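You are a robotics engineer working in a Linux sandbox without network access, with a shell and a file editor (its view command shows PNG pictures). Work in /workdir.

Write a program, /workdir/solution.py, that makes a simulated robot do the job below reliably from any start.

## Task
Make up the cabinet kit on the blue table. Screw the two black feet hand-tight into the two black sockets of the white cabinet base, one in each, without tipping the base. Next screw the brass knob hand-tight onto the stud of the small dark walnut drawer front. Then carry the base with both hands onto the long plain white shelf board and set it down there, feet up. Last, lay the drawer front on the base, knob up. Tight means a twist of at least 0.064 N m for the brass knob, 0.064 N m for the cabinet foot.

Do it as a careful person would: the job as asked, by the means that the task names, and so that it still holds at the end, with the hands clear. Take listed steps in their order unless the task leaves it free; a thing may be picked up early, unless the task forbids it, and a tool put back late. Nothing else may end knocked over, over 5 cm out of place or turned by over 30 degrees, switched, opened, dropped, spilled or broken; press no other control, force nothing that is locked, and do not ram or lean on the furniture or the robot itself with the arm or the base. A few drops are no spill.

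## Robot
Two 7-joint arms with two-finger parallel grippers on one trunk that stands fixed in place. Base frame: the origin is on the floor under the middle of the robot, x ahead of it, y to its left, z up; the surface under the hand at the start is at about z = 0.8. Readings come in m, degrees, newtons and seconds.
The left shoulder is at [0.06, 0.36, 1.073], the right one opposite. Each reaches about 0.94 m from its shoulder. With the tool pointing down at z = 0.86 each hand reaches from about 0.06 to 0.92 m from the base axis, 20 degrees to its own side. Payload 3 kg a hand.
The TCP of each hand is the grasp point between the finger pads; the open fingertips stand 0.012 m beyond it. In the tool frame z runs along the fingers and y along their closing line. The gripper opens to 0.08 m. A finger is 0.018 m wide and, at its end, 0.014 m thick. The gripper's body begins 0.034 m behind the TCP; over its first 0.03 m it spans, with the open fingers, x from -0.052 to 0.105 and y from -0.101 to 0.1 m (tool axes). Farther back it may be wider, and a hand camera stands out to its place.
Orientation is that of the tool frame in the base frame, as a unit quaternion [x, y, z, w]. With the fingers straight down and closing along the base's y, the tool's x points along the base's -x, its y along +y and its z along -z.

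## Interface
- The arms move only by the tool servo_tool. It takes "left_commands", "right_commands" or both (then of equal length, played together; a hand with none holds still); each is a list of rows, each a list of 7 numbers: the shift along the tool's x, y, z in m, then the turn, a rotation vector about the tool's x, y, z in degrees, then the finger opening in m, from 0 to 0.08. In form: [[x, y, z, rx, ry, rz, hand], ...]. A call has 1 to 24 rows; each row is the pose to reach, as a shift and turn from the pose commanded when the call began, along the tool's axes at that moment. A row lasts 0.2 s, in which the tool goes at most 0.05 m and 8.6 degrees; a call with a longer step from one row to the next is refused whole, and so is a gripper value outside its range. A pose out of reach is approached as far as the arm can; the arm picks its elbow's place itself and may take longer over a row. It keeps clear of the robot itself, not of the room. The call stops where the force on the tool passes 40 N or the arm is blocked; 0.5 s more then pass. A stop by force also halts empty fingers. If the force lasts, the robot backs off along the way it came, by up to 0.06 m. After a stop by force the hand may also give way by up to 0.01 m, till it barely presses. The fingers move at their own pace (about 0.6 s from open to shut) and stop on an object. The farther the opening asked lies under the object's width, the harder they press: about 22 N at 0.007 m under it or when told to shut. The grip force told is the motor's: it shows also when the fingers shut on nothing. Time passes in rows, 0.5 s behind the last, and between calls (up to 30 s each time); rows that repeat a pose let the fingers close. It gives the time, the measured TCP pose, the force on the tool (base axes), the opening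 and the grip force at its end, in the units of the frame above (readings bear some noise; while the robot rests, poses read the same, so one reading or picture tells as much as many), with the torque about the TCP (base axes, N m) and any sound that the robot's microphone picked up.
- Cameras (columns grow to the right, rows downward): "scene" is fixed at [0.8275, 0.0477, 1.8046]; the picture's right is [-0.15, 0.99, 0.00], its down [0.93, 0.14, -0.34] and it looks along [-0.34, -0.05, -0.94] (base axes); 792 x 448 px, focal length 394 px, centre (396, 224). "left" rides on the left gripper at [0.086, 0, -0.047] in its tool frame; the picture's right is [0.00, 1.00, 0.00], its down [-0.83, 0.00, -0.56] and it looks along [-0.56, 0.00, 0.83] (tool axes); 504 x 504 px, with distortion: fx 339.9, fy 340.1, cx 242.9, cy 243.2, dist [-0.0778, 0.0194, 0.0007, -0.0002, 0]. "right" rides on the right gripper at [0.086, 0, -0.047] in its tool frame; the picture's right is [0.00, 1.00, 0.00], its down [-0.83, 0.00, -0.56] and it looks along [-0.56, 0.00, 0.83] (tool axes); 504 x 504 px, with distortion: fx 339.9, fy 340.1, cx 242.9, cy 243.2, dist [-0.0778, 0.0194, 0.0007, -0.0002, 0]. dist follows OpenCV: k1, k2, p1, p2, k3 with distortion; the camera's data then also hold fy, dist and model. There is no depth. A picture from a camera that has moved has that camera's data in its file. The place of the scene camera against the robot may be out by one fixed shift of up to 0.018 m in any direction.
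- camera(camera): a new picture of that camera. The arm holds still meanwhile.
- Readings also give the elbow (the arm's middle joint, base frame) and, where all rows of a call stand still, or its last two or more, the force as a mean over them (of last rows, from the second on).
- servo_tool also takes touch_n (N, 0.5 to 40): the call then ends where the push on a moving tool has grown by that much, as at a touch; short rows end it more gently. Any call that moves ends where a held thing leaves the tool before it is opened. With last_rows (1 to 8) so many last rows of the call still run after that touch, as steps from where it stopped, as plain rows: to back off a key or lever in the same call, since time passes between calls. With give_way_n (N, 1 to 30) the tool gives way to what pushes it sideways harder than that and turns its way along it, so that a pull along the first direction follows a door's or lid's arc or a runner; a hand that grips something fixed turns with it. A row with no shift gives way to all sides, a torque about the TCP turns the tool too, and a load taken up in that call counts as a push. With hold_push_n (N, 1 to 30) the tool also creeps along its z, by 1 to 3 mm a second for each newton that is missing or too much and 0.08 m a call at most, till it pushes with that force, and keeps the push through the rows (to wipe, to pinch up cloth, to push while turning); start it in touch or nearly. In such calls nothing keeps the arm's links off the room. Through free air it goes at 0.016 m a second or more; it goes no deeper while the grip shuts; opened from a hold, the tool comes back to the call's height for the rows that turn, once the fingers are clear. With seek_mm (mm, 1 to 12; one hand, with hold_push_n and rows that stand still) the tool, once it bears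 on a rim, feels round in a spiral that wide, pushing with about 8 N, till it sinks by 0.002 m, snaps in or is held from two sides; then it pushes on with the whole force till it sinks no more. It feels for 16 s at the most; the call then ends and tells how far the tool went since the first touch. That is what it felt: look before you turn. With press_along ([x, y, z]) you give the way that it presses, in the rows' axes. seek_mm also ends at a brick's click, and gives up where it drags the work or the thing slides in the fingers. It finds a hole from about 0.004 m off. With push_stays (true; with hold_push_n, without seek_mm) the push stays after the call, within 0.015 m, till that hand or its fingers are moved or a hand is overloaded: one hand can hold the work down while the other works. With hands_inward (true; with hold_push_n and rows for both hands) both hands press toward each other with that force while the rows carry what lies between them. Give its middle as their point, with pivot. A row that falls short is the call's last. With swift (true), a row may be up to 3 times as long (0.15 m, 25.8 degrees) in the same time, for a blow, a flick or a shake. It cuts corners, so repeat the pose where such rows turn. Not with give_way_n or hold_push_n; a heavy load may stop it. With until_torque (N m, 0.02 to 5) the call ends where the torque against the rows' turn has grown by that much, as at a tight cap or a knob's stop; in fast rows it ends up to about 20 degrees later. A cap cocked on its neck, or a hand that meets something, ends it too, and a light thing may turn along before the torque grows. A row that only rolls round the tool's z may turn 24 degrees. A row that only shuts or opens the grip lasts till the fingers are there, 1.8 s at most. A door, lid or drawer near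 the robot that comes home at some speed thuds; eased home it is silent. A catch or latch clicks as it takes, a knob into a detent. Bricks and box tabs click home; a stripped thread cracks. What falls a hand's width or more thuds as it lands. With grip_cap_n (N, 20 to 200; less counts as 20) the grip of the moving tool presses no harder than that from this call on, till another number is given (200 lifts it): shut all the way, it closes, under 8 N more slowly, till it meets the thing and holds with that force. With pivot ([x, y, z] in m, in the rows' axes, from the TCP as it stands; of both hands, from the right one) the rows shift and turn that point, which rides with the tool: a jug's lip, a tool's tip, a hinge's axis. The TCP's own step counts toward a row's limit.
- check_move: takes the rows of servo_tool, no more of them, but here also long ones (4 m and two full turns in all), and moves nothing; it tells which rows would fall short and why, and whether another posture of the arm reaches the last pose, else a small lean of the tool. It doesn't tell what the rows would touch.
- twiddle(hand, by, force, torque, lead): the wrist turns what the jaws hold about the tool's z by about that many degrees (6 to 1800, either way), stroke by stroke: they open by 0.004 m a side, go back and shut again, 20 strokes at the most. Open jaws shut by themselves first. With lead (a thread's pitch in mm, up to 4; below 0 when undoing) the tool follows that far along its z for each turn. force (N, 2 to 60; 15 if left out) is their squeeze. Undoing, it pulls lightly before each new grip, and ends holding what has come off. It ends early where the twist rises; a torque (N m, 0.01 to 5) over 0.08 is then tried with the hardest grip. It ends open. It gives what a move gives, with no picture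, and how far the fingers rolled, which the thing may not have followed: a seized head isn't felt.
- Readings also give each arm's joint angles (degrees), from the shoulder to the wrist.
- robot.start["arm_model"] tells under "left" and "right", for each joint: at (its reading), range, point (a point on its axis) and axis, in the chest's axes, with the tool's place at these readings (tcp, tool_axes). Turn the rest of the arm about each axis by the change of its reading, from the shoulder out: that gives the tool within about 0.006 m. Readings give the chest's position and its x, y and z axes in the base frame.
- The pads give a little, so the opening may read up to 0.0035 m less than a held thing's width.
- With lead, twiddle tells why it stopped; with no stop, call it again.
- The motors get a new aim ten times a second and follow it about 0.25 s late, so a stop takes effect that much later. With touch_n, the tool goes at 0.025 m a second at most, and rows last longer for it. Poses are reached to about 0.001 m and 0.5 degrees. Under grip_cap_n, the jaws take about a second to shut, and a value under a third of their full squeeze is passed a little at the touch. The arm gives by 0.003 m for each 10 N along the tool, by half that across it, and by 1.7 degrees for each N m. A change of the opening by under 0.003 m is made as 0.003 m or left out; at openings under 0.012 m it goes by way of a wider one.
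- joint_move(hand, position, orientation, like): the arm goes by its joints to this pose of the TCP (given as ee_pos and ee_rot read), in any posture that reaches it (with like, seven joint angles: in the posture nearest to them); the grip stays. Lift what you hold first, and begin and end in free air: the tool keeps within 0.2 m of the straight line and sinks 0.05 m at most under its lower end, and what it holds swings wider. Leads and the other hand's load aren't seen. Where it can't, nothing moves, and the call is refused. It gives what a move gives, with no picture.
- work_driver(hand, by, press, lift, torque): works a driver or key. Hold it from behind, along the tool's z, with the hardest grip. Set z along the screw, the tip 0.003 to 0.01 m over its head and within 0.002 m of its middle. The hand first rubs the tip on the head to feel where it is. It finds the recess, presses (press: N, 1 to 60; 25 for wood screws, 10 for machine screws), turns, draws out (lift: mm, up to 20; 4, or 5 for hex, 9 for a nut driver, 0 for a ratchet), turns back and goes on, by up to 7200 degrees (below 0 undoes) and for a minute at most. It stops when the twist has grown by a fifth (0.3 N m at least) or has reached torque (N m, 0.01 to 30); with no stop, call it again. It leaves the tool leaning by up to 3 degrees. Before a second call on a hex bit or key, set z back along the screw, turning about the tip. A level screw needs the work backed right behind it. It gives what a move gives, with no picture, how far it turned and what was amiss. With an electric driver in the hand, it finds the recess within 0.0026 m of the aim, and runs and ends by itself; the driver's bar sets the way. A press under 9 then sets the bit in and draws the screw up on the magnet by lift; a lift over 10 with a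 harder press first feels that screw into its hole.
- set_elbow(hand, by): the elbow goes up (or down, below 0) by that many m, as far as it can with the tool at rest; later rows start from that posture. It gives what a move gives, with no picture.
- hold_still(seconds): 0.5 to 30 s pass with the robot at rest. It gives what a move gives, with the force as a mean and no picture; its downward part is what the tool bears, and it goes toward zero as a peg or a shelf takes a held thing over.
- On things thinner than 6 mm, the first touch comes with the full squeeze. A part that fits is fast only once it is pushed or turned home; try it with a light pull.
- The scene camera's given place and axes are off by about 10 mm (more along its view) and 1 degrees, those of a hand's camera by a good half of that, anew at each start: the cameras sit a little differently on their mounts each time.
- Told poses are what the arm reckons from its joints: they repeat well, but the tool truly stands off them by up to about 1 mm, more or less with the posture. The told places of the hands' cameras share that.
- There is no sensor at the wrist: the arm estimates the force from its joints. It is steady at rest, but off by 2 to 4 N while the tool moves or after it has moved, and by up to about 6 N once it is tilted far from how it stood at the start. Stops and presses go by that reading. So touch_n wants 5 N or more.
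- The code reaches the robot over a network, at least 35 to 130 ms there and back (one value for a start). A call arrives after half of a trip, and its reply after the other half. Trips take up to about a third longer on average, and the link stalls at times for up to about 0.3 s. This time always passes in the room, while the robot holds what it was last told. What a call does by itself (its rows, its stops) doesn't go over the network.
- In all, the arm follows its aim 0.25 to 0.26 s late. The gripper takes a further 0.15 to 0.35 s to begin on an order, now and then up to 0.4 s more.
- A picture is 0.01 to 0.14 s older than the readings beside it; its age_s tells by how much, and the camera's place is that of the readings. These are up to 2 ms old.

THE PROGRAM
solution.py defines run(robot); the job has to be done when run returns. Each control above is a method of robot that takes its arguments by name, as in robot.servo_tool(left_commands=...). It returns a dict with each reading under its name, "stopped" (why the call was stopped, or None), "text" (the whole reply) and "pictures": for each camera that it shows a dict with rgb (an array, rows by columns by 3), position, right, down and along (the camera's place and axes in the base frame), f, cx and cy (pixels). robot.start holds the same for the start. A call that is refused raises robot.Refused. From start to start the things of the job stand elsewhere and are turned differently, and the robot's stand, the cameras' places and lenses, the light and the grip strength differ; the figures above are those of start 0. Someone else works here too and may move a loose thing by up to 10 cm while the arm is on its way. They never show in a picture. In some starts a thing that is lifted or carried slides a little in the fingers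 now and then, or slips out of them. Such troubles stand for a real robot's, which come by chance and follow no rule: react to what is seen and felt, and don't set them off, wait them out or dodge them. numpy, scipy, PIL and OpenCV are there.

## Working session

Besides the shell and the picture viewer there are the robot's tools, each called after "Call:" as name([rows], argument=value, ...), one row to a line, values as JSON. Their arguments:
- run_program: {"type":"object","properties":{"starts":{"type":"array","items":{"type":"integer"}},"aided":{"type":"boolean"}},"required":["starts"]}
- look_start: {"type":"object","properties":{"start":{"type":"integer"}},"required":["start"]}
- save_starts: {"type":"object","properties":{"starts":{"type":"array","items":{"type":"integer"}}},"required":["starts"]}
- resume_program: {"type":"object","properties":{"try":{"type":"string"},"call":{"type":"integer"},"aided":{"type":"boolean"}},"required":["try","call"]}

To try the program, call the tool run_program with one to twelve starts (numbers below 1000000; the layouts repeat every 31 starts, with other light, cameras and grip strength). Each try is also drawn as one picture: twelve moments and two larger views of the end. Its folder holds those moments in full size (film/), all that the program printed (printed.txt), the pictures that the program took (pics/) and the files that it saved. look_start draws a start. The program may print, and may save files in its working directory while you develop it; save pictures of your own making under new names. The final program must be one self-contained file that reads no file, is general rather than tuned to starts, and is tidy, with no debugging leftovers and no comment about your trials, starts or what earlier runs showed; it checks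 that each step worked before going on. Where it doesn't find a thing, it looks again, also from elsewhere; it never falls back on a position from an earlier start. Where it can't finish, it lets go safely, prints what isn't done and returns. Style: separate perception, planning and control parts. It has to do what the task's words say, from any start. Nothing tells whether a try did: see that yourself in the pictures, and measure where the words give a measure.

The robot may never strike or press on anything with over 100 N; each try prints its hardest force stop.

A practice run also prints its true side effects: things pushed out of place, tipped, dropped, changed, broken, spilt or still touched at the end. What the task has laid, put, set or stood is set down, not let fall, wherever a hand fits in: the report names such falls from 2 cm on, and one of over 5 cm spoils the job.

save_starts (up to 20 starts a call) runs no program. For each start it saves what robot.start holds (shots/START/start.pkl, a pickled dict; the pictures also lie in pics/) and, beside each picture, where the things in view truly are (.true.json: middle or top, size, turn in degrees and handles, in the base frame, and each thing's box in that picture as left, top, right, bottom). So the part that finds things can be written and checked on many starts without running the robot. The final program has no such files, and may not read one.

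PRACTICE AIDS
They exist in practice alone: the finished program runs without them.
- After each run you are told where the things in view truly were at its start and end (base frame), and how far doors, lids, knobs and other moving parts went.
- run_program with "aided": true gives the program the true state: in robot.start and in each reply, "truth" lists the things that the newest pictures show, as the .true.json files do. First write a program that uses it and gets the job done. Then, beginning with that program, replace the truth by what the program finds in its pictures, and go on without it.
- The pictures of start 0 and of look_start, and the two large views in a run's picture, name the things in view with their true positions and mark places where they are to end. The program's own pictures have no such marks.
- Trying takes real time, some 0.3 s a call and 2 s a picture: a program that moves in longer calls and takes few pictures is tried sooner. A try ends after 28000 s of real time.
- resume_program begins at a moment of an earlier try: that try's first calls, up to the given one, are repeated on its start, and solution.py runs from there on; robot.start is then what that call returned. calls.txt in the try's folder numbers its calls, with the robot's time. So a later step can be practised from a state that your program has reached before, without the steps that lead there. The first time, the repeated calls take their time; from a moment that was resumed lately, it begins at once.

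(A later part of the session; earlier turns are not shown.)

```bash
cd /workdir && cat src/c_planning.py
```

```text
# =============================================================================
# Planning
# =============================================================================

OPEN = 0.08
DOWN = np.diag([-1.0, 1.0, -1.0])
SIDE = {"left": 1, "right": -1}
SHOULDERS = {hand: np.array([0.06, 0.36 * SIDE[hand], 1.073]) for hand in HANDS}
ROLL_LOW, ROLL_HIGH = -142, 150     # the used range of the wrist, about its middle
MAX_CROSSING = 0.26                 # into the other hand's side, where that hand is parked
FINGERTIP = 0.012                   # beyond the tool point
CARRY_GAP = 0.011                   # under whatever is carried
FRONT_SAG = 0.005                   # so much more under the drawer front, whose ends may dip

SPAN = 45                           # boards are moved by at most so many cells each way
SHIFTS = np.dstack([*np.mgrid[-SPAN:SPAN + 1, -SPAN:SPAN + 1], np.zeros([2 * SPAN + 1] * 2)]) * CELL


# --- The arm and the hand ----------------------------------------------------

def tool_pose(point, yaw, lean=(0, 0, 0)):
    """The fingers point down but for the lean; at yaw 0 the camera looks ahead."""
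    return Pose(np.array(point, float), turn(lean) @ turn(UP * yaw) @ DOWN)


def wrist_of(points, axis):
    return np.asarray(points) - 0.207 * axis


def middle_yaw(hand, point):
    """The yaw at which the last joint is in the middle of its range."""
    return heading(point - SHOULDERS[hand]) - 45 * SIDE[hand]


def roll_of(hand, tool):
    yaw = heading(-turn(-lean_of(-tool.axis)) @ tool.R[:, 0])
    return wrap(yaw - middle_yaw(hand, wrist_of(tool.p, tool.axis)))


def state_of(hand, tool, joint_roll=0.0):
    """Place, yaw and lean in one row; the yaw on the winding nearest to the last joint's roll."""
    roll = joint_roll + wrap(roll_of(hand, tool) - joint_roll)
    yaw = middle_yaw(hand, wrist_of(tool.p, tool.axis)) + roll
    return np.hstack([tool.p, yaw, lean_of(-tool.axis)])


def pose_of(state):
    return tool_pose(state[:3], state[3], state[4:])


def states_between(first, last, shift, angle):
    """Even steps of at most this shift and angle, without the first state."""
    change = last - first
    steps = max(np.linalg.norm(change[:3]) / shift,
                (abs(change[3]) + np.linalg.norm(change[4:])) / angle)
    return np.linspace(first, last, int(steps) + 2)[1:]


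def spare_reach(hand, points, axis=-UP):
    """How far tool points lie inside the arm's reach, between folded and stretched."""
    wrist = wrist_of(points, axis) - SHOULDERS[hand]
    along = np.sum(wrist * axis, axis=-1)
    across = np.sqrt(np.sum(wrist ** 2, axis=-1) - along ** 2)
    span = np.hypot(across - 0.088, along)
    return np.minimum(0.705 - span, span - 0.24)


def reaches(hand, tool):
    return spare_reach(hand, tool.p, tool.axis) > 0 and ROLL_LOW < roll_of(hand, tool) < ROLL_HIGH


def fingertips(opening):
    ys = [side * (opening / 2 + y) for side in (-1, 1) for y in (0, 0.014)]
    return np.array(list(product((-0.009, 0.009), ys, [FINGERTIP])))


@cache
def hand_points(opening):
    """Points on the underside of the hand and the wrist, in the tool frame."""
    fingers = product((-0.011, 0.011), (-opening / 2 - 0.026, opening / 2 + 0.026), [-0.025])
    body = product((-0.028, 0.028), np.linspace(-0.102, 0.102, 13), (-0.034, -0.1))
    camera = product(np.linspace(0.04, 0.105, 5), (-0.016, 0.016), [-0.03])
    box = product([-0.052], (-0.016, 0.016), (-0.04, -0.08))
    wrist = [radius * direction(angle) - back * UP for angle in range(0, 360, 20)
             for radius, back in ((0.06, 0.1), (0.06, 0.14), (0.1, 0.16), (0.14, 0.2))]
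    return np.array([*fingertips(opening), *fingers, *body, *camera, *box, *wrist])


def clears(heights, points):
    return bool(np.all(points[:, 2] > heights[map_index(points)]))


class Surroundings:
    """A map of heights with its things widened by a few margins."""

    def __init__(self, heights):
        self.widened = [grown(heights, cells) for cells in (1, 3, 5)]

    def freedom(self, points):
        """How many of the margins the points keep: 0 if they would touch something."""
        return sum(clears(heights, points) for heights in self.widened)


def shortfall(value, wanted):
    return np.maximum(wanted - value, 0)


def cheapest(options):
    """The plan of the (cost, plan) pair that costs least; None if there is none."""
    return min(options, key=lambda option: option[0], default=(None, None))[1]


# --- Looking -----------------------------------------------------------------

def stations(places):
    """Pairs of tool poses, from the left hand's (x, y, z, yaw, pitch) and its mirror image."""
    return [{hand: tool_pose((x, side * y - 0.02, z), side * yaw, pitch * direction(side * yaw + 90))
             for hand, side in SIDE.items()} for x, y, z, yaw, pitch in places]


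SURVEY = stations([(0.5, 0.22, 1.22, 0, 34), (0.67, 0.22, 1.16, 0, 18), (0.68, 0.26, 1.15, -90, 20)])
SECOND_SURVEY = stations([(0.74, 0.2, 1.08, -50, 5), (0.62, 0.4, 1.15, 10, 10),
                          (0.48, 0.22, 1.12, -100, 10)])
PARKED, = stations([(0.5, 0.42, 1.08, 0, 0)])
PADS_IN_VIEW = 0.045    # the opening at which a camera best sees its own finger pads


# --- Taking, carrying and setting down with one hand --------------------------

APPROACH = 0.055        # the hand stops this far short of a grasp, to look
TOPPLING = 105          # a part that is let go with this tilt settles on its side
CANTS = (0, -12, 12, -22, 22)   # of the hand about the axis of a part that is hard to get at
FOOT_BY_STEM = replace(FOOT, width=0.03, head=0.028, opening=0.044)


def head_grasps(hand, part, pose):
    """Tool poses that hold a part's head along its axis, those with the longest stroke first."""
    head = part.head_of(pose)
    return [tool_pose(head, middle_yaw(hand, head) + roll, lean_of(pose.axis))
            for roll in range(ROLL_HIGH - 5, ROLL_LOW, -10)]


def grasp_freedom(around, hand, part, grasp):
    before = grasp.shifted(-APPROACH * grasp.axis)
    crossing = max(-SIDE[hand] * point[1] for point in (grasp.p, wrist_of(before.p, before.axis)))
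    if crossing > MAX_CROSSING or not (reaches(hand, grasp) and reaches(hand, before)):
        return 0
    return around.freedom(grasp.apply(hand_points(part.opening)))


def plan_grasp(scene, part, pose):
    """How the part's own hand takes it from straight above; None if it can't."""
    if pose.tilt > 1:
        return None
    around = Surroundings(scene.relief(pose))
    options = [(-grasp_freedom(around, part.hand, part, grasp), grasp)
               for grasp in head_grasps(part.hand, part, pose)]
    return cheapest(option for option in options if option[0] < 0)


def plan_pairings(scene, board):
    """Which loose part could go on which seat, the best first: (seat, its pose, whether it stands there).

    A fallen part comes first, unless the other one stands in the hand's way.
    """
    part, options = board.part, []
    for pose in scene.loose[part]:
        others = [part.head_of(other) for other in scene.loose[part] if other is not pose]
        crowded = any(apart(other, part.head_of(pose)) < 0.1 for other in others)
        for seat in scene.free_seats(board):
            place = scene.seat(board, seat).p
            on_seat = apart(place, pose.p) < 0.006 and pose.tilt < 1
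            cost = (-10 * on_seat + (3 if crowded else -3) * (pose.tilt > 1)
                    + (plan_grasp(scene, part, pose) is None)
                    - spare_reach(part.hand, place) - spare_reach(part.hand, pose.p))
            if pose.tilt > 1 or on_seat or all(apart(other, place) > 0.085 for other in others):
                options.append((cost, (seat, pose, on_seat)))
    return [plan for _, plan in sorted(options, key=lambda option: option[0])]


def upright(held, point, yaw):
    """The tool pose that holds a part on a point, upright as far as a picture can tell."""
    lean = lean_of(tool_pose(point, yaw).R @ held.axis)
    noticeable = np.radians(np.linalg.norm(lean)) * held.p[2] > 0.0013
    tool = tool_pose(point, yaw, -lean * noticeable)
    return tool.shifted(-tool.R @ held.p)


def fits_in_hand(part, held):
    """Whether a part keeps clear of the gripper's body, which falls away toward the camera."""
    x, _, z = held.apply(vertices_of(part.shape)).T
    return np.all(z + 0.85 * np.maximum(x - 0.012, 0) > -0.031)


def leaning_grasps(part, pose, any_way, cants):
    """Yield (tool pose, hinge) for grasps that lean about a level diameter of the head, or any level line.

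    They close along that hinge, unless they are canted to one side.
    """
    yaws = range(0, 360, 20) if any_way else heading(pose.axis) + np.array([0, 180])
    floor, head = pose.apply(vertices_of(part.shape))[:, 2].min() + 0.004, part.head_of(pose)
    for yaw, lean, rise in product(yaws, range(-50, 51, 10 if any_way else 5), (0, part.width / 7)):
        hinge = direction(yaw + 90)
        grasp = tool_pose(head, yaw, lean * hinge)
        grasp = grasp.shifted(UP * max(floor - grasp.apply(fingertips(0))[:, 2].min(), rise))
        for cant in cants if fits_in_hand(part, grasp.inverse() @ pose) else []:
            yield grasp.turned(cant * pose.axis, head), hinge


def free_spots(scene, part, pose, radius=0.04):
    """Places with bare table all round where a part is easily taken again, the best first."""
    spots = MAP_XY[::6, ::6].reshape(-1, 2)
    spots = np.column_stack([spots, np.full(len(spots), TABLE_Z)])
    room = room_map(scene.relief(pose))[map_index(spots)]
    reach = spare_reach(part.hand, spots + UP * part.head)
    cost = apart(spots, pose.p) + 3 * shortfall(room, radius + 0.05) + 3 * shortfall(reach, 0.07)
    return [spots[k] for k in np.argsort(cost) if room[k] > radius and reach[k] > 0.03][:12]


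def placed(part, rotation, spot, spin=0):
    return Pose(spot - UP * (vertices_of(part.shape) @ rotation[2]).min(), turn(UP * spin) @ rotation)


def tilting_grasps(around, part, pose, tilt, cants=(0,)):
    """Yield (hand, grasp, its freedom, the part's new rotation) for ways to get its tilt down to this."""
    swing = max(pose.tilt - tilt, 0)
    grasps = leaning_grasps(part, pose, pose.on_end or (part is KNOB and not swing), cants)
    for (grasp, hinge), angle in product(grasps, {swing, -swing}):
        tilted = placed(part, turn(angle * hinge) @ pose.R, ORIGIN.p)
        release = tilted @ pose.inverse() @ grasp
        lowest = release.apply(hand_points(part.opening))[:, 2].min()
        if tilted.tilt < tilt + 1 and release.tilt > 121 and lowest > 0:
            for hand in HANDS:
                if freedom := grasp_freedom(around, hand, part, grasp):
                    yield hand, grasp, freedom, tilted.R


def is_tried(grasp, tried):
    return any(apart(grasp.p, other.p) < 0.012 and np.linalg.norm(difference(grasp, other)[3:]) < 18
               for other in tried)


def plan_moving(around, part, pose, grasps, spot, spins):
    """The best of some ways to put a part on a spot: (hand, part, grasp, release)."""
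    options = []
    for (hand, grasp, freedom, rotation), spin in product(grasps, spins):
        release = placed(part, rotation, spot, spin) @ pose.inverse() @ grasp
        if later := grasp_freedom(around, hand, part, release):
            rolls = np.array([roll_of(hand, grasp), roll_of(hand, release)])
            cost = (1000 * grasp.p[2] - min(grasp.tilt, release.tilt) - 8 * (freedom + later)
                    + 0.08 * np.ptp(rolls) + shortfall(115, np.abs(rolls)).sum() + 10 * (hand != part.hand))
            options.append((cost, (hand, part, grasp, release)))
    return cheapest(options)


def plan_standing_up(scene, part, pose, tried):
    """How to stand a part on a free spot within reach: (hand, the part as it is held, grasp, release).

    One that is upside down is first laid on its side. One too hemmed in to be tilted is first
    put clear, by its stem if need be. Grasps that have been tried are left out.
    """
    around, spots = Surroundings(scene.relief(pose)), free_spots(scene, part, pose)
    tilt = TOPPLING if pose.tilt > TOPPLING else part.righting
    ways = [(part, at_once, cants) for at_once in (True, False) for cants in ([0], CANTS)]
    if part is FOOT:
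        ways.append((FOOT_BY_STEM, False, CANTS))
    for hold, at_once, cants in ways:
        grasps = tilting_grasps(around, hold, pose, tilt if at_once else 180, cants)
        grasps = [(hand, grasp, *rest) for hand, grasp, *rest in grasps if not is_tried(grasp, tried)]
        for spot in spots if grasps else []:
            spins = [spin for spin in range(-180, 180, 20)
                     if at_once or any(tilting_grasps(around, part, placed(part, pose.R, spot, spin), tilt))]
            if plan := plan_moving(around, hold, pose, grasps, spot, spins):
                return plan
    return None


def plan_route(heights, hand, start, goal, load, facing=0.0):
    """Tool poses from over start to over goal that keep a load just clear of all that it passes.

    load holds the points of the hand and of what it carries, in the tool frame. The route is
    straight or bends once, on a circle round the goal; one of the bends tried lies toward facing.
    """
    heights, options = grown(heights, 2), []
    first, last = state_of(hand, start), state_of(hand, goal)
    bends = [np.hstack([goal.p + radius * direction(facing + angle), end[3:]]) for radius, angle, end
             in product((0.08, 0.15, 0.22, 0.3), range(0, 360, 20), (first, last))]
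    for bend in [(first + last) / 2] + bends:
        states = np.vstack([first, states_between(first, bend, 0.014, 7),
                            states_between(bend, last, 0.014, 7)])
        rotations = turn(states[:, 4:]) @ turn(states[:, 3:4] * UP) @ DOWN
        points = states[:, None, :3] + load @ rotations.transpose(0, 2, 1)
        states[:, 2] += (heights[map_index(points)] - points[..., 2]).max(axis=1) + CARRY_GAP
        states[:, 2] = ndimage.maximum_filter1d(states[:, 2], 5)
        reach = spare_reach(hand, states[:, :3], rotations[:, :, 2])
        cost = states[:, 2].max() + 0.0004 * len(states) + shortfall(reach, 0).sum()
        options.append((cost, states))
    return [pose_of(state) for state in cheapest(options)]


def load_of(shape, held, opening):
    """Points on the undersides of the hand and of what it holds, in the tool frame."""
    undersides = [piece.points[::3] * [1, 1, 0] + UP * piece.vertices[:, 2].min() for piece in shape]
    return np.vstack([hand_points(opening), held.apply(np.vstack(undersides))])


def plan_laying(scene):
    """How to lay the drawer front between the feet, across their line: (hand, grasp, release)."""
    front, base = scene.poses[FRONT], scene.poses[BASE]
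    around, options = Surroundings(scene.relief(front)), []
    knob = scene.seat(FRONT, 0)
    grasps = [(hand, grasp) for hand in HANDS for grasp in head_grasps(hand, KNOB, knob)]
    for (hand, grasp), across in product(grasps, (-90, 90)):
        release = base @ Pose(UP * BASE_SIZE[2], turn(UP * across)) @ front.inverse() @ grasp
        freedom = grasp_freedom(around, hand, KNOB, grasp)
        if freedom and reaches(hand, release):
            past_feet = abs(abs(wrap(release.yaw - base.yaw, 180)) - 40)
            rolling = abs(roll_of(hand, release) - roll_of(hand, grasp))
            cramped = shortfall(spare_reach(hand, release.p), 0.04)
            if past_feet < 12:
                options.append((past_feet - 8 * freedom + 0.03 * rolling + 300 * cramped,
                                (hand, grasp, release)))
    return cheapest(options)


def plan_putting_aside(scene):
    """How to put the drawer front on the bare table: (hand, grasp, release)."""
    front, hand = scene.poses[FRONT], KNOB.hand
    around, options = Surroundings(scene.relief(front)), []
    grasps = head_grasps(hand, KNOB, scene.seat(FRONT, 0))
    for spot, grasp in product(free_spots(scene, KNOB, front, 0.11), grasps):
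        release = level_pose(spot, TABLE_Z, front.yaw) @ front.inverse() @ grasp
        if freedom := min(grasp_freedom(around, hand, KNOB, tool) for tool in (grasp, release)):
            options.append((-freedom, (hand, grasp, release)))
    return cheapest(options)


# --- Carrying the base with both hands ----------------------------------------

CORNER_ANGLE = 55       # between the base's length and the way that a hand faces its corner
CORNER_HEIGHT = 0.017   # of the tool points over the base's underside
CORNER_PLAY = 0.008     # between fingers and base while the hands come down
DIAGONALS = (1, -1)


def corner_grips(base, diagonal, play=CORNER_PLAY):
    """The tool poses in which the open fingers straddle two opposite corners of the base."""
    outward = direction(CORNER_ANGLE)
    corner = BASE_SIZE / 2 - OPEN / 2 * outward[[1, 0, 2]] + 0.009 * outward + play
    corner = at_height(corner, CORNER_HEIGHT) * [1, diagonal, 1]
    grip = tool_pose(corner, 180 + diagonal * CORNER_ANGLE)
    grips = [base @ grip, base @ grip.turned(UP * 180, np.zeros(3))]
    return dict(zip(HANDS, sorted(grips, key=lambda tool: -tool.p[1])))


CORNER_SPAN = apart(*[tool.p for tool in corner_grips(ORIGIN, 1, 0).values()])


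@cache
def plan_shelf_places(shelf):
    """For the diagonals that suit the arms best: where they put the base, as near the middle as they can."""
    options = []
    lengthwise = level_pose(shelf.p, shelf.p[2] + SHELF_SIZE[2], shelf.yaw)
    for along, across, spin in product(np.arange(-0.1, 0.101, 0.01), np.arange(-0.04, 0.041, 0.01),
                                       (-8, 0, 8)):
        place = lengthwise @ Pose(np.array([along, across, 0]), turn(UP * spin))
        for diagonal in DIAGONALS if SHELF.inset(shelf, BASE.rim(place)).min() > 0.009 else []:
            reach = min(spare_reach(hand, tool.p) for hand, tool in corner_grips(place, diagonal).items())
            cost = 8 * shortfall(reach, 0.025) + abs(along) + 3 * abs(across) + 0.01 * abs(spin)
            options.append((cost, diagonal, place))
    options.sort(key=lambda option: -option[0])
    return {diagonal: place for cost, diagonal, place in options if cost < options[-1][0] + 0.03}


def corner_slack(room, base, diagonal, shifts):
    """How much reach and finger room a corner grip has to spare, with the base shifted."""
    slacks = []
    for hand, tool in corner_grips(base, diagonal).items():
        tips = tool.apply(fingertips(OPEN)) + shifts[..., None, :]
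        slacks += [spare_reach(hand, tool.p + shifts), 2 * (room[map_index(tips)].min(axis=-1) - CELL)]
    return np.min(slacks, axis=0)


def plan_carry(scene):
    """Which corners to take the base by, and where to put it: (diagonal, pose)."""
    base, room = scene.poses[BASE], room_around(scene, BASE)
    return cheapest((-corner_slack(room, base, diagonal, np.zeros(3)), (diagonal, place))
                    for diagonal, place in plan_shelf_places(scene.poses[SHELF]).items())


def poses_between(first, last, shift, angle):
    change = difference(last, first)
    count = int(max(np.linalg.norm(change[:3]) / shift, np.linalg.norm(change[3:]) / angle)) + 1
    return [stepped(first, change * (k + 1) / count) for k in range(count)]


def plan_flight(scene, place):
    """The poses of the base in short stages: up, across just clear of all that it passes, and down."""
    base = scene.poses[BASE]
    place = level_pose(place.p, place.p[2], base.yaw + wrap(place.yaw - base.yaw, 180))
    heights = grown(scene.relief(base), 4)
    passed = max(heights[map_index(BASE.rim(pose))].max() for pose in poses_between(base, place, 0.01, 3))
    lifted = level_pose(base.p, min(passed, TABLE_Z + CLUTTER_HEIGHT) + 0.02, base.yaw)
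    stages = [base, lifted, place.at(lifted.p[2]), place.shifted(0.003 * UP), place.shifted(-0.002 * UP)]
    return sum((poses_between(first, last, shift, 6)
                for first, last, shift in zip(stages, stages[1:], (0.02, 0.05, 0.012, 0.012))), [base])


# --- Bringing a board to where it can be worked on -----------------------------

WANTED_SLACK = 0.03


def room_map(heights, floor=TABLE_Z):
    """Each cell's distance from what stands higher than the floor; negative inside it."""
    taken = heights > floor + 0.005
    return CELL * (ndimage.distance_transform_edt(~taken) - ndimage.distance_transform_edt(taken))


def room_around(scene, board):
    """The room map for a board; loose parts that rest on it go with it."""
    pose = scene.poses[board]
    riders = [loose for poses in scene.loose.values() for loose in poses
              if board.inset(pose, loose.p) > 0]
    return room_map(scene.relief(pose, *riders, under=pose.p[2] + 0.04), pose.p[2])


def room_by_shift(room, points):
    """The least room at a set of points, for each of the SHIFTS."""
    padded, size = np.pad(room, SPAN), 2 * SPAN + 1
    return np.min([padded[i:i + size, j:j + size] for i, j in zip(*map_index(points))], axis=0)


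def joint_slack(scene, board, pose):
    """For each of the SHIFTS, how well a board's edges keep off the table's joint, where they catch."""
    corners = pose.apply(np.array(list(product((-0.5, 0.5), (-0.5, 0.5), [0]))) * board.size)
    distances = np.sort([room_by_shift(scene.from_joint, [corner]) for corner in corners], axis=0)
    return 2 * (distances[1] - 0.021)


def slack_by_shift(scene, board, pose, room):
    """For each of the SHIFTS, the margin by which the work still due on a board can be done there."""
    slacks = []
    if scene.free_seats(board):
        part = board.part
        heads = [pose.apply(board.seats[seat] + UP * part.head) + SHIFTS
                 for seat in scene.free_seats(board)]
        slacks.append(np.max([spare_reach(part.hand, head) for head in heads], axis=0) - 0.012)
        if board is FRONT:
            slacks += [apart(heads[0], foot) - 0.148 for foot in scene.poses[BASE].apply(SOCKETS)]
            slacks.append(joint_slack(scene, board, pose))
    if board is BASE and scene.fitted[BASE]:
        shelf = scene.poses[SHELF]
        diagonals = plan_shelf_places(shelf) if abs(wrap(pose.yaw - shelf.yaw, 180)) < 45 else []
        slacks.append(np.max([corner_slack(room, pose, diagonal, SHIFTS) for diagonal in diagonals]
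                             + [np.full(SHIFTS.shape[:2], -0.1)], axis=0))
    return np.min(slacks, axis=0)


def is_workable(scene, board):
    return slack_by_shift(scene, board, scene.poses[board], room_around(scene, board))[SPAN, SPAN] > 0


def end_cost(scene, board, pose, room):
    """For each of the SHIFTS, how bad a place it is for a board: cramped, or across the table's joint."""
    slack, rim = slack_by_shift(scene, board, pose, room), board.rim(pose)
    return (2000 * shortfall(slack, 0.008) + 200 * shortfall(slack, WANTED_SLACK)
            + 100 * shortfall(room_by_shift(room, rim), 0.035)
            + 80 * shortfall(room_by_shift(scene.from_joint, rim), 0.015))


def plan_drag(scene, board):
    """The straight shift that best brings a board to where it is workable: (cost, shift)."""
    pose, room = scene.poses[board], room_around(scene, board)
    rim_room = room_by_shift(room, board.rim(pose))
    cost = end_cost(scene, board, pose, room) + 20 * np.linalg.norm(SHIFTS, axis=-1)
    for share in np.linspace(0.05, 1, 20):
        on_the_way = sample(rim_room, SPAN + share * SHIFTS[..., 1::-1] / CELL)
        cost += (shortfall(on_the_way, min(rim_room[SPAN, SPAN], 0.016)) / 0.008) ** 2
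    return cost.min(), SHIFTS.reshape(-1, 3)[cost.argmin()]


def plan_press(scene, board, shift):
    """How shut fingertips bear on a board to drag it by a shift: (hand, tool pose)."""
    pose, options = scene.poses[board], []
    around, way = Surroundings(scene.relief()), direction(heading(shift))
    middle = pose.apply(UP * board.size[2])
    spots = [middle + ahead * way for ahead in (0.025, 0.05, 0.08)]
    for hand, spot, lean, roll in product(HANDS, spots, (12, 20, 28, 36), (0, 90, -90)):
        outward = heading(spot - SHOULDERS[hand])
        tool = tool_pose(np.zeros(3), outward + roll, lean * direction(outward - 90))
        tips = tool.apply(fingertips(0))
        tool = tool.shifted(spot - tips[tips[:, 2] < tips[:, 2].min() + 1e-4].mean(axis=0))
        points = tool.apply(hand_points(0)) + UP * 0.002
        freedom = around.freedom(points)
        if (freedom and board.inset(pose, spot) > 0.015
                and reaches(hand, tool) and reaches(hand, tool.shifted(shift))):
            cramped = shortfall(spare_reach(hand, tool.p, tool.axis), 0.03)
            options.append((lean - 5 * freedom + 500 * cramped + 0.1 * abs(roll), (hand, tool)))
    return cheapest(options)


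def plan_swing(scene, seat):
    """How to swing the base to where it is workable by a fitted foot: (cost, poses of the base).

    Every step turns the base clockwise and shifts it by one cell at most, so that the twist on
    the foot always tightens it. Room is left for the base to lag as the foot creeps in the fingers.
    """
    start, room = scene.poses[BASE], room_around(scene, BASE)
    costs = np.full(SHIFTS.shape[:2], 1e9)
    costs[SPAN, SPAN] = 0
    moves = np.array(list(product((0, -1, 1), repeat=2)))
    layers, options = [], []
    for angle in range(3, 200, 3):
        pose = start.turned(-UP * angle, start.p)
        arrivals = np.array([np.roll(costs, move, (0, 1)) + 0.03 * np.abs(move).sum() for move in moves])
        head = pose.apply(SOCKETS[seat] + UP * FOOT.head)
        rims = np.vstack([BASE.rim(pose.turned(UP * lag, head)) for lag in (0, min(angle / 5, 18))])
        costs = (arrivals.min(axis=0) + 0.05
                 + (shortfall(spare_reach(FOOT.hand, head + SHIFTS), 0.01) / 0.004) ** 2
                 + (shortfall(room_by_shift(room, rims), 0.02) / 0.012) ** 2)
        costs[[0, -1]] = costs[:, [0, -1]] = 1e9
        layers.append((pose, arrivals.argmin(axis=0)))
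        askew = abs(wrap(pose.yaw - scene.poses[SHELF].yaw, 180))
        if askew < 38:
            total = costs + end_cost(scene, BASE, pose, room) + 0.04 * askew
            options.append((total.min(), len(layers), np.unravel_index(total.argmin(), total.shape)))
    cost, count, cell = min(options)
    poses = []
    for pose, came_by in reversed(layers[:count]):
        poses.insert(0, pose.shifted(SHIFTS[cell]))
        cell = tuple(cell - moves[came_by[cell]])
    return cost, poses
```

```bash
cd /workdir && cat src/e_job.py
```

```text
# =============================================================================
# The job
# =============================================================================

MAX_ROUNDS, MAX_SETBACKS_IN_A_ROW, MAX_STAGES = 40, 10, 40
MISREADINGS = (ArithmeticError, LookupError, ValueError, cv2.error)     # from pictures that make no sense
STAGE = 4               # poses of a route between two looks at the load
HOVER = 0.013           # of a part over its seat, while both are looked at
CARRYING_SQUEEZE = 24
LANDING_SQUEEZE = 11    # lets the fingers slide on the base once the shelf bears it
SEARCH = [(0, 0), (2, 0), (-2, 0), (0, 2), (0, -2), (2, 2), (-2, -2), (2, -2), (-2, 2), (4, 0), (-4, 0)]


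@dataclass
class Load:
    """What a hand holds by a part's head: the part itself, or the drawer front by its knob."""
    hand: str
    part: Part
    shape: list
    home: Pose          # where the scene has it
    grasp: Pose         # where the tool took it
    held: Pose = None   # in the tool frame
    hanging: bool = False

    @property
    def is_front(self):
        return self.shape is not self.part.shape

    def has_slid(self, earlier):
        """Whether it takes up other room in the hand than it did earlier."""
        now, then = (pose.apply(vertices_of(self.shape)) for pose in (self.held, earlier))
        return max(np.abs(end(now, axis=0) - end(then, axis=0)).max() for end in (np.min, np.max)) > 0.004


def required(plan, purpose):
    if plan is None:
        raise Setback(f"there is no way to {purpose}")
    return plan


class Job:
    def __init__(self, robot):
        self.arms, self.scene = Arms(robot), Scene()
        self.load = None
        self.doubtful = []      # the (board, seat) pairs whose part may have worked loose
        self.tried = []         # the grasps that have come to nothing on a fallen part

    def steps_left(self):
        """What is still to do, in the task's order, as (words, action) pairs."""
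        scene, steps = self.scene, []
        for board in (BASE, FRONT):
            words = f"a {board.part.name} of the {board.name}"
            steps += [(f"screw in {words}", partial(self.fit_part, board))] * len(scene.free_seats(board))
            steps += [(f"tighten {words}", partial(self.retighten, *doubt))
                      for doubt in self.doubtful if doubt[0] is board and scene.poses[board].tilt < 1]
        if not scene.lies_on(BASE, SHELF):
            steps.append(("carry the base onto the shelf", self.carry_base))
        if not scene.lies_on(FRONT, BASE):
            steps.append(("lay the drawer front on the base", partial(self.move_front, plan_laying)))
        return steps

    # --- Looking -------------------------------------------------------------

    def survey(self, thorough):
        """Find the whole kit with both hand cameras; look from more sides if a thing is missing."""
        arms, views = self.arms, []
        for tour in [SURVEY + SECOND_SURVEY] if thorough else [SURVEY, SECOND_SURVEY]:
            for station in tour:
                arms.opening = {hand: OPEN if arms.cameras[hand].placed else PADS_IN_VIEW for hand in HANDS}
                arms.travel(station)
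                views += [arms.look(hand) for hand in HANDS]
            missing = read_scene(views, self.scene)
            if not missing:
                return
        raise Setback("not found: " + ", ".join(thing.name for thing in missing))

    def follow_board(self, board, guesses):
        """Measure anew the board whose part is in the hand; returns its clockwise turn."""
        load, before = self.load, self.scene.poses[board]
        view = self.arms.look(load.hand)
        view = view.without([(load.shape, view.tool @ load.held)])
        self.scene.poses[board] = find_again([view], board.name, self.scene.shape(board), guesses)
        return wrap(before.yaw - self.scene.poses[board].yaw)

    # --- Handling with one hand ----------------------------------------------

    def take(self, hand, part, shape, pose, grasp):
        """Grip a thing by a part's head, after a close look at it."""
        arms = self.arms
        arms.opening[hand] = part.opening
        arms.travel({**PARKED, hand: grasp.shifted(-APPROACH * grasp.axis)})
        view = arms.look(hand)
        seen = (find_fallen(view, self.scene, part, pose) if shape is part.shape and pose.tilt > 1
                else find_again([view], part.name, shape, [pose], UPRIGHT if shape is part.shape else LEVEL))
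        grasp = seen @ pose.inverse() @ grasp
        arms.approach({hand: grasp})
        self.load = Load(hand, part, shape, pose, grasp)
        self.close_fingers(grasp, seen)

    def take_fitted(self, board, seat):
        part, pose = board.part, self.scene.seat(board, seat)
        self.take(part.hand, part, part.shape, pose, head_grasps(part.hand, part, pose)[0])

    def close_fingers(self, grasp, pose):
        arms, load = self.arms, self.load
        arms.grip(load.hand, 0)
        if not arms.holds(load.hand, load.part):
            raise Setback(f"the fingers missed the {load.part.name}")
        load.held = Pose(arms.tool(load.hand).p, grasp.R).inverse() @ pose

    def lift(self):
        """Lift a loose part just clear, and see that it has come along."""
        arms, load = self.arms, self.load
        load.hanging = True
        arms.move(load.hand, arms.tool(load.hand).shifted(UP * CARRY_GAP), step=0.006)
        self.measure_held()

    def measure_held(self):
        """Look how the load sits in the fingers; returns the view."""
        load = self.load
        view = self.arms.look(load.hand)
        load.held = (find_hanging(view, load.shape, load.held) if load.is_front
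                     else find_held(view, load.part, load.held))
        if load.held.tilt < 160:
            raise Setback(f"the {load.part.name} is askew in the fingers")
        return view

    def route_to(self, goal, facing=0.0):
        load = self.load
        points = load_of(load.shape, load.held.shifted(UP * FRONT_SAG * load.is_front), load.part.width)
        return plan_route(self.scene.relief(load.home), load.hand, self.arms.tool(load.hand), goal,
                          points, facing)

    def carry(self, route):
        self.load.hanging = True
        self.arms.move(self.load.hand, *route, step=0.02)

    def bring(self, goal, facing=0.0):
        """Carry the load till the tool is over the goal, with a look at it after every stage.

        If it slides in the fingers, goal and route are made to allow for that; returns the goal.
        """
        load = self.load
        planned, route = load.held, self.route_to(goal, facing)
        for _ in range(MAX_STAGES):
            self.carry(route[:STAGE])
            self.measure_held()
            route = route[STAGE:]
            if load.has_slid(planned):
                goal = goal.shifted(-goal.R @ (load.held @ planned.inverse()).p)
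                planned, route = load.held, self.route_to(goal, facing)
            if not route:
                return goal
        raise Setback(f"the {load.part.name} keeps sliding in the fingers")

    def set_down(self, goal):
        if self.arms.touch_down(self.load.hand, goal.p[2]) > 0.011:
            raise Setback("something is in the way of setting it down")
        self.release()

    def release(self):
        load, self.load = self.load, None
        if not self.arms.is_shut(load.hand):
            self.arms.grip(load.hand, load.part.opening)
        tool = self.arms.tool(load.hand)
        self.arms.move(load.hand, tool.shifted(-APPROACH * tool.axis), step=0.02)

    def let_go(self):
        """Put what still hangs in a hand back where it was, and open the hand."""
        load = self.load
        if load and load.hanging:
            with suppress(Setback):
                self.arms.grip(load.hand, 0)
        if load and load.hanging and not self.arms.is_shut(load.hand):
            with suppress(Setback):
                self.carry(self.route_to(load.grasp))
            with suppress(Setback):
                self.arms.touch_down(load.hand, load.grasp.p[2])
        if load:
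            with suppress(Setback):
                self.release()

    # --- Screwing ------------------------------------------------------------

    def fit_part(self, board):
        """Screw one loose part home, or first put the board or the part within the hand's reach."""
        scene, part = self.scene, board.part
        for seat, pose, on_seat in plan_pairings(scene, board):
            if pose.tilt < 1 and not on_seat and not is_workable(scene, board):
                return self.arrange(board)
            if grasp := plan_grasp(scene, part, pose):
                self.take(part.hand, part, part.shape, pose, grasp)
                return self.screw_home(board, seat, on_seat)
            if plan := plan_standing_up(scene, part, pose, self.tried):
                return self.stand_up(pose, *plan)
        self.tried.clear()
        raise Setback(f"there is no way to take the {part.name}")

    def screw_home(self, board, seat, on_seat):
        if not (on_seat and self.is_attached(board, seat)):
            self.mate(board, seat)
            self.wind(board, seat, THREAD_TURN - 70, 5)
            self.wind(board, seat, 64, board.part.seat_push)
        self.tighten(board, seat)
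        self.scene.fitted[board].append(seat)
        self.release()

    def stand_up(self, pose, hand, part, grasp, release):
        self.tried.append(grasp)
        self.take(hand, part, part.shape, pose, grasp)
        self.carry(self.route_to(release))
        self.set_down(release)
        self.tried.clear()

    def sight_seat(self, board, seat, yaw):
        """Hold the part upright beside its seat and measure both in one picture; returns the seat."""
        arms, load, part = self.arms, self.load, board.part
        beside = self.scene.seat(board, seat).p + part.stand_off * direction(yaw) + UP * HOVER
        self.lift()
        self.bring(upright(load.held, beside, yaw))
        for _ in range(4):
            arms.move(load.hand, upright(load.held, beside, yaw), step=0.01)
            assumed = load.held
            view = self.measure_held()
            if np.linalg.norm(load.held.p - assumed.p) < 0.003:
                return find_seat(view.without([(part.shape, view.tool @ load.held)]), self.scene, board, seat)
        raise Setback(f"the {part.name} keeps sliding in the fingers")

    def mate(self, board, seat):
        """Set the held part on its seat so that the thread takes it; it then stands a thread higher."""
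        arms, load, part = self.arms, self.load, board.part
        yaw = middle_yaw(load.hand, self.scene.seat(board, seat).p) + ROLL_HIGH - 5
        for offset in SEARCH:
            target = self.sight_seat(board, seat, yaw) + turn(UP * yaw)[:, :2] @ offset / 1000
            goal = upright(load.held, target, yaw)
            arms.move(load.hand, goal.shifted(UP * HOVER), step=0.01)
            height = arms.touch_down(load.hand, goal.p[2])
            load.hanging = False
            if abs(height - part.travel) < 0.0012 or self.is_attached(board, seat):
                load.held = goal.inverse() @ Pose(part.head_of(goal @ load.held) - UP * part.head)
                return
        raise Setback(f"the thread does not take the {part.name}")

    def is_attached(self, board, seat):
        """Whether the seat comes along when the part that stands on it is nudged sideways."""
        load, pose = self.load, self.scene.poses[board]
        nudge = 0.012 * direction(heading(SHOULDERS[load.hand] - pose.p))
        tool = self.arms.tool(load.hand).shifted(nudge)
        self.arms.move(load.hand, tool, step=0.003)
        self.follow_board(board, [pose, pose.shifted(nudge)])
        return apart(self.scene.seat(board, seat).p, tool.apply(load.held.p)) < 0.0045

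    def wind(self, board, seat, angle, push):
        """Turn the held part clockwise, with a new grip whenever the wrist is at its end."""
        arms, load = self.arms, self.load
        while angle > 0:
            tool = arms.tool(load.hand)
            if roll_of(load.hand, tool) - ROLL_LOW < min(angle, 30):
                pose = level_pose(tool.apply(load.held.p), self.scene.seat(board, seat).p[2] + 0.001)
                grasp = head_grasps(load.hand, load.part, pose)[0]
                arms.grip(load.hand, load.part.opening)
                arms.move(load.hand, tool.shifted(UP * 0.007), grasp.shifted(UP * 0.004), grasp)
                self.close_fingers(grasp, pose)
            stroke = min(angle, roll_of(load.hand, arms.tool(load.hand)) - ROLL_LOW)
            arms.screw(load.hand, load.held, stroke, push)
            angle -= stroke

    def tighten(self, board, seat):
        """Turn on in small steps till the twist takes the board along, or the arm feels it."""
        self.follow_board(board, turned_with(self.scene, board, seat, -28, 21))
        for angle in [7] * 8 + [14] * 40:
            self.wind(board, seat, angle, board.part.seat_push)
            turned = self.follow_board(board, turned_with(self.scene, board, seat, 0, angle))
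            twist = self.arms.twist(self.load.hand)
            if turned > 2.5 or twist > 0.55:
                sign = f"the {board.name} turns along" if turned > 2.5 else f"the arm feels {twist:.1f} N m"
                print(f"The {board.part.name} is tight: {sign}.")
                return
        if not self.is_attached(board, seat):
            raise Setback(f"the {board.part.name} does not get tight")

    def retighten(self, board, seat):
        self.take_fitted(board, seat)
        self.doubtful.remove((board, seat))
        self.tighten(board, seat)
        self.release()

    # --- Moving the boards ---------------------------------------------------

    def arrange(self, board):
        """Slide a board over the table to where it can be worked on."""
        scene, options = self.scene, []
        cost, shift = plan_drag(scene, board)
        press = plan_press(scene, board, shift)
        if press and shift.any():
            options.append((cost, partial(self.drag, board, *press, shift)))
        for seat in scene.fitted[BASE] if board is BASE else []:
            cost, poses = plan_swing(scene, seat)
            options.append((cost, partial(self.swing, seat, poses)))
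        required(cheapest(options), f"slide the {board.name} within reach")()

    def drag(self, board, hand, press, shift):
        arms = self.arms
        arms.opening[hand] = 0.0
        arms.travel({**PARKED, hand: press.shifted(UP * APPROACH)})
        find_again([arms.look(hand)], board.name, self.scene.shape(board), [self.scene.poses[board]])
        arms.approach({hand: press.shifted(UP * 0.01)})
        if arms.touch_down(hand, press.p[2]) > 0.005:
            raise Setback(f"something lies on the {board.name}")
        arms.drag(hand, shift)

    def swing(self, seat, poses):
        self.take_fitted(BASE, seat)
        hold = self.scene.poses[BASE].inverse() @ self.load.grasp
        self.doubtful.append((BASE, seat))
        self.arms.follow({FOOT.hand: [pose @ hold for pose in poses]}, 0.01)
        self.scene.poses[BASE] = poses[-1]
        self.tighten(BASE, seat)
        self.doubtful.remove((BASE, seat))
        self.release()

    def carry_base(self):
        """Clamp two opposite corners of the base between the hands and carry it onto the shelf."""
        arms, scene = self.arms, self.scene
        if scene.poses[FRONT].p[2] > TABLE_Z + 0.004:
            return self.move_front(plan_putting_aside)
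        if not is_workable(scene, BASE):
            return self.arrange(BASE)
        diagonal, place = plan_carry(scene)
        arms.opening = {hand: OPEN for hand in HANDS}
        arms.travel(corner_grips(scene.poses[BASE].shifted(UP * 0.115), diagonal))
        views = [arms.look(hand) for hand in HANDS]
        base = scene.poses[BASE] = find_again(views, BASE.name, scene.shape(BASE), [scene.poses[BASE]])
        arms.approach(corner_grips(base.shifted(UP * 0.1), diagonal))
        arms.approach(corner_grips(base, diagonal))
        grips = [corner_grips(pose, diagonal, 0) for pose in plan_flight(scene, place)]
        arms.follow({hand: [tool] for hand, tool in corner_grips(base, diagonal, 0.003).items()}, 0.003)
        try:
            for before, after in zip(grips[:1] + grips, grips):
                squeeze = LANDING_SQUEEZE if after is grips[-1] else CARRYING_SQUEEZE
                arms.bear(before, after, 8 if before is after else 4, squeeze)
                if abs(arms.span() - CORNER_SPAN) > 0.009:
                    self.doubtful = [(BASE, seat) for seat in scene.fitted[BASE]]
                    raise Setback("the base is not between the hands")
        finally:
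            self.spread_hands()

    def spread_hands(self):
        way = (CORNER_SPAN - self.arms.span()) / 2 + 0.02
        tools = {hand: self.arms.tool(hand) for hand in HANDS}
        self.arms.follow({hand: [tool.shifted(way * tool.R[:, 0])] for hand, tool in tools.items()}, 0.004)

    def move_front(self, planner):
        scene = self.scene
        hand, grasp, release = required(planner(scene), "move the drawer front")
        self.take(hand, KNOB, scene.shape(FRONT), scene.poses[FRONT], grasp)
        self.set_down(self.bring(release, facing=scene.poses[BASE].yaw + 90))


def run(robot):
    """Look at the table, do the next step that is due, and so on till none is left."""
    job, setbacks_in_a_row = Job(robot), 0
    for _ in range(MAX_ROUNDS):
        try:
            job.survey(thorough=setbacks_in_a_row > 1)
            if not job.steps_left():
                break
            words, action = job.steps_left()[0]
            print(f"Next: {words}.")
            action()
            setbacks_in_a_row = 0
        except (Setback, *MISREADINGS) as setback:
            print(f"Setback: {setback}")
            setbacks_in_a_row += 1
            job.let_go()
            if setbacks_in_a_row == MAX_SETBACKS_IN_A_ROW:
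                break
    with suppress(Setback):
        job.arms.travel(PARKED)
    left = [words for words, _ in job.steps_left()]
    print("Not done: " + "; ".join(left) + "." if left else "The job is done.")
```

```bash
cd /workdir && cat dev/log.py; echo ------; cat dev/footdrop.py; echo -----; cat dev/lg.py; for s in 25 3 8 17 19; do echo == $s; cat runs/056_start$s/printed.txt | cut -c1-160 | uniq -c | head -50; done
```

```text
import pickle, time as _time
np.set_printoptions(precision=4, suppress=True, linewidth=200)
SHOTS, LOG, TRUTH, SEEN = [], [], {}, []
def L(*a): LOG.append(' '.join(str(x) for x in a))
def mm(v): return (np.asarray(v) * 1000).round(1)
def _note(r):
    if r.get('truth'):
        names = {t['name'] for t in r['truth']}
        for n in names:
            new = [t for t in r['truth'] if t['name'] == n]
            key = lambda t: (t.get('centre'), t.get('yaw'), t.get('tilt'))
            for t in new:
                if n.split()[-1] in ('base', 'front', 'foot', 'knob', 'shelf') and 'goal' not in n and key(t) not in SEEN:
                    L('      truth', n.split()[-1], *key(t)); SEEN.append(key(t))
            TRUTH[n] = new
def true(name): return [t for n, ts in TRUTH.items() if name in n and 'goal' not in n for t in ts]
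def _look(self, hand):
    r = self.robot.camera(camera=hand); _note(r); N[0] += 1
    picture = r["pictures"][hand]
    SHOTS.append({**{k: v for k, v in self.readings.items() if k.startswith(hand) or k == 'time'}, 'truth': r.get('truth', []),
                  'pictures': {hand: {**picture, 'rgb': cv2.imencode('.png', np.asarray(picture['rgb']))[1]}}})
    L(f'  [{N[0]}] shot', len(SHOTS) - 1, hand)
    return View(picture, self.cameras[hand], self.tool(hand), self.width(hand))
Arms.look = _look
N = [0]
_servo = Arms.servo
def servo(self, rows, **o):
    try: return _servo(self, rows, **o)
    finally:
        r = self.readings; _note(r); N[0] += 1
        L(f'  [{N[0]}] t', r['time'], len(list(rows.values())[0]), {k: v for k, v in o.items() if k in ('touch_n', 'hold_push_n')} or '', *[f"{h[0]} {r[h+'_ee_pos']} roll {roll_of(h, self.tool(h)):.0f}/{self.roll(h):.0f} lean {180-self.tool(h).tilt:.1f} F {r[h+'_ft_force']} Tz {self.twist(h)} w {self.width(h)}" for h in rows], f'span {self.span():.4f}' if o.get('hands_inward') else '', ('TOUCH' if 'as was asked' in (r['stopped'] or '') else (r['stopped'] or '')[:200]))
Arms.servo = servo
_fa = find_again
def find_again(views, name, shape, guesses, play=LEVEL):
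    try: pose = _fa(views, name, shape, guesses, play)
    except Setback:
        pose, score = max((fit(views, shape, guess, play) for guess in guesses), key=lambda found: found[1])
        L('    AGAIN FAILED', name, round(score, 2), mm(pose.p - guesses[0].p)); raise
    q, score = fit(views, shape, pose, play, FINE)
    ts = true(name if name != 'socket' else 'base')
    if name == 'knob' and shape is not KNOB.shape: ts = true('drawer')
    t = min(ts, key=lambda t: apart(t['centre'], pose.p)) if ts and play is not FREE else None
    L('    again', name.split()[-1], round(score, 2), 'dz', mm(q.p - guesses[0].p)[2], *(('err', mm(pose.p - t['centre'])[:2], round(wrap(pose.yaw - t['yaw'], 180), 1) if play is LEVEL else '') if t else ()))
    return pose
_fb = Job.follow_board
def follow_board(self, board, guesses):
    a = _fb(self, board, guesses); L('    turned', round(a, 1), 'Tz', self.arms.twist(self.load.hand)); return a
Job.follow_board = follow_board
_fh = find_held
def find_held(view, part, assumed):
    h = _fh(view, part, assumed); p = view.tool @ h
    ts = true(part.name); t = min(ts, key=lambda t: apart(t['centre'], p.p)) if ts else None
    L('    held', mm(h.p - assumed.p), 'tilt', round(p.tilt, 1), *(('err', mm(p.p - [*t['centre'][:2], t['foot_top_z'][0]]), t.get('tilt')) if t else ()))
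    return h
_ff = find_fallen
def find_fallen(view, scene, part, pose):
    q, s = fit([view.without(scene.fittings())], part.shape, pose, LEVEL, COARSE[:5]); L('    fallen', part.name, round(s, 2), mm(q.p - pose.p))
    return _ff(view, scene, part, pose)
_fg = find_hanging
def find_hanging(view, shape, assumed):
    h = _fg(view, shape, assumed); L('    held', mm(h.p - assumed.p), 'tilt', round((view.tool @ h).tilt, 1), 'front'); return h
_fs = find_seat
def find_seat(view, scene, board, seat):
    p = _fs(view, scene, board, seat); ts = true(board.name)
    if ts:
        b = level_pose(ts[0]['centre'], 0.8, ts[0]['yaw']); q = min((b.apply(s) for s in board.seats), key=lambda q: apart(q, p))
        L('    seat err', mm(p - q), 'by board', mm(scene.seat(board, seat).p - q))
    else: L('    seat-board', mm(p - scene.seat(board, seat).p))
    return p
_td = Arms.touch_down
def touch_down(self, hand, z):
    h = _td(self, hand, z); L('    touch', mm(h)); return h
Arms.touch_down = touch_down
_rs = read_scene
def read_scene(views, scene):
    t = _time.process_time(); m = _rs(views, scene)
    L('  scene', [x.name for x in m], round(_time.process_time() - t, 1), 's', *[f"| {b.name} {p.p} {p.yaw:.1f} tilt {p.tilt:.1f}" for b, p in scene.poses.items()], *[f"| {k.name} {p.p} tilt {p.tilt:.0f} like {likeness(views, k, p):.2f}" for k, ps in scene.loose.items() for p in ps])
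    return m
def _wrap(name):
    f = getattr(Job, name)
    def g(self, *a, **k):
        L(name, *[getattr(x, 'name', x) for x in a if isinstance(x, (Board, Part, str, int, float))])
        try: r = f(self, *a, **k)
        except Setback as e: L('SETBACK in', name, e); raise
        if name == 'is_attached': L('    ->', r)
        if name == 'tighten' and true(a[0].name): L('    rel', [round((true(a[0].name)[0]['yaw'] - t['yaw']) % 360) for t in true(a[0].part.name)])
        return r
    setattr(Job, name, g)
for _n in 'survey take bring set_down release let_go fit_part stand_up mate is_attached wind tighten retighten arrange drag swing carry_base move_front route_to'.split(): _wrap(_n)
_run = run
def print(*a):
    import builtins
    L('PRINT', *a)
    if not str(a[0]).startswith('Next'): builtins.print(*[str(x)[:120] for x in a])
def run(robot):
    try: _run(robot)
    finally:
        pickle.dump(SHOTS, open('shots.pkl', 'wb')); open('log.txt', 'w').write('\n'.join(LOG) + '\n')
------
# drops feet near the sockets and edges, several times
MAX_ROUNDS = 22; MAX_SETBACKS_IN_A_ROW = 5
_steps = Job.steps_left
def steps_left(self): return [s for s in _steps(self) if 'screw in a foot' in s[0]]
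Job.steps_left = steps_left
_bring = Job.bring
DROPS = [0]
def bring(self, goal, facing=0.0):
    load = self.load
    if load.part is FOOT and DROPS[0] < (7 if self.scene.fitted[BASE] else 3):
        DROPS[0] += 1
        rng = np.random.default_rng(int(abs(self.scene.poses[FRONT].yaw) * 1000) % 100000 + DROPS[0])
        route = self.route_to(goal.shifted(rng.uniform(0, 0.04) * direction(rng.uniform(0, 360))))
        for _ in range(50):
            end = route[-1].turned(rng.uniform(15, 30) * direction(rng.uniform(0, 360)), route[-1].p).shifted(UP * rng.uniform(0, 0.03))
            if reaches(load.hand, end) and Surroundings(self.scene.relief(load.home)).freedom(end.apply(hand_points(0.08))): break
        else: end = route[-1]
        self.arms.move(load.hand, *route, end, step=0.03)
        self.arms.grip(load.hand, 0.08); self.load = None; self.arms.move(load.hand, end.shifted(UP * 0.05))
        raise Setback("TEST DROP")
    return _bring(self, goal, facing)
Job.bring = bring
_print = print
def print(*a):
    if 'TEST DROP' in str(a[0]) or 'tight' in str(a[0]): L('PRINT', *a)
    else: _print(*a)
-----
"""compact log: lg.py RUN [from_call to_call] [-v]"""
import sys,re,glob
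a=[x for x in sys.argv[1:] if x!='-v']; v='-v' in sys.argv
lo,hi=(int(a[1]),int(a[2])) if len(a)>2 else (0,10**6); n=0; insurvey=False; out=[]
for l in open(glob.glob(f'/workdir/runs/{a[0]}/log.txt')[0]):
    l=l.rstrip(); m=re.match(r'  \[(\d+)\]',l)
    if m: n=int(m[1])
    if not l.startswith(' '): insurvey=l.startswith('survey')
    if not lo<=n<=hi: continue
    if 'truth' in l and not v or l.startswith(('SETBACK','wind')) and not v: continue
    if m and (insurvey or not v): continue
    l=re.sub(r' +',' ',l).replace('[ ','[').replace(', ',' ').replace("'hold_push_n':",'P').replace("'touch_n':",'T').replace(' tilt 0.0','').replace(' 0.8 ]',']')
    if l.startswith(('survey','release','bring')) and not v: continue
    out.append(('\n' if v or l.startswith(('PRINT',' scene','SETB')) else ' ;')+(f'<{n}>' if l.startswith(('PRINT','SETB')) else '')+l.strip())
print(''.join(out))
== 25
      4 Setback: a hand fell short of its goal
      1 Not done: screw in a foot of the base; screw in a foot of the base.
== 3
      1 Setback: a hand fell short of its goal
      3 Setback: a move was refused: row 1 steps farther than a row can; nothing moved
      1 Not done: screw in a foot of the base; screw in a foot of the base.
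== 8
      1 Setback: a hand fell short of its goal
      1 Setback: a move was refused: row 1 steps farther than a row can; nothing moved
      1 Setback: a hand fell short of its goal
      1 The job is done.
== 17
      3 Setback: a hand fell short of its goal
      1 Setback: the right hand met nothing under it
      1 The job is done.
== 19
      1 Setback: stopped in row 10 (right hand): the held thing left the tool; the commanded pose is now the measured one
      1 Setback: stopped in row 4 (right hand): the held thing left the tool; the commanded pose is now the measured one
      1 Setback: the foot is askew in the fingers
      1 The job is done.
```

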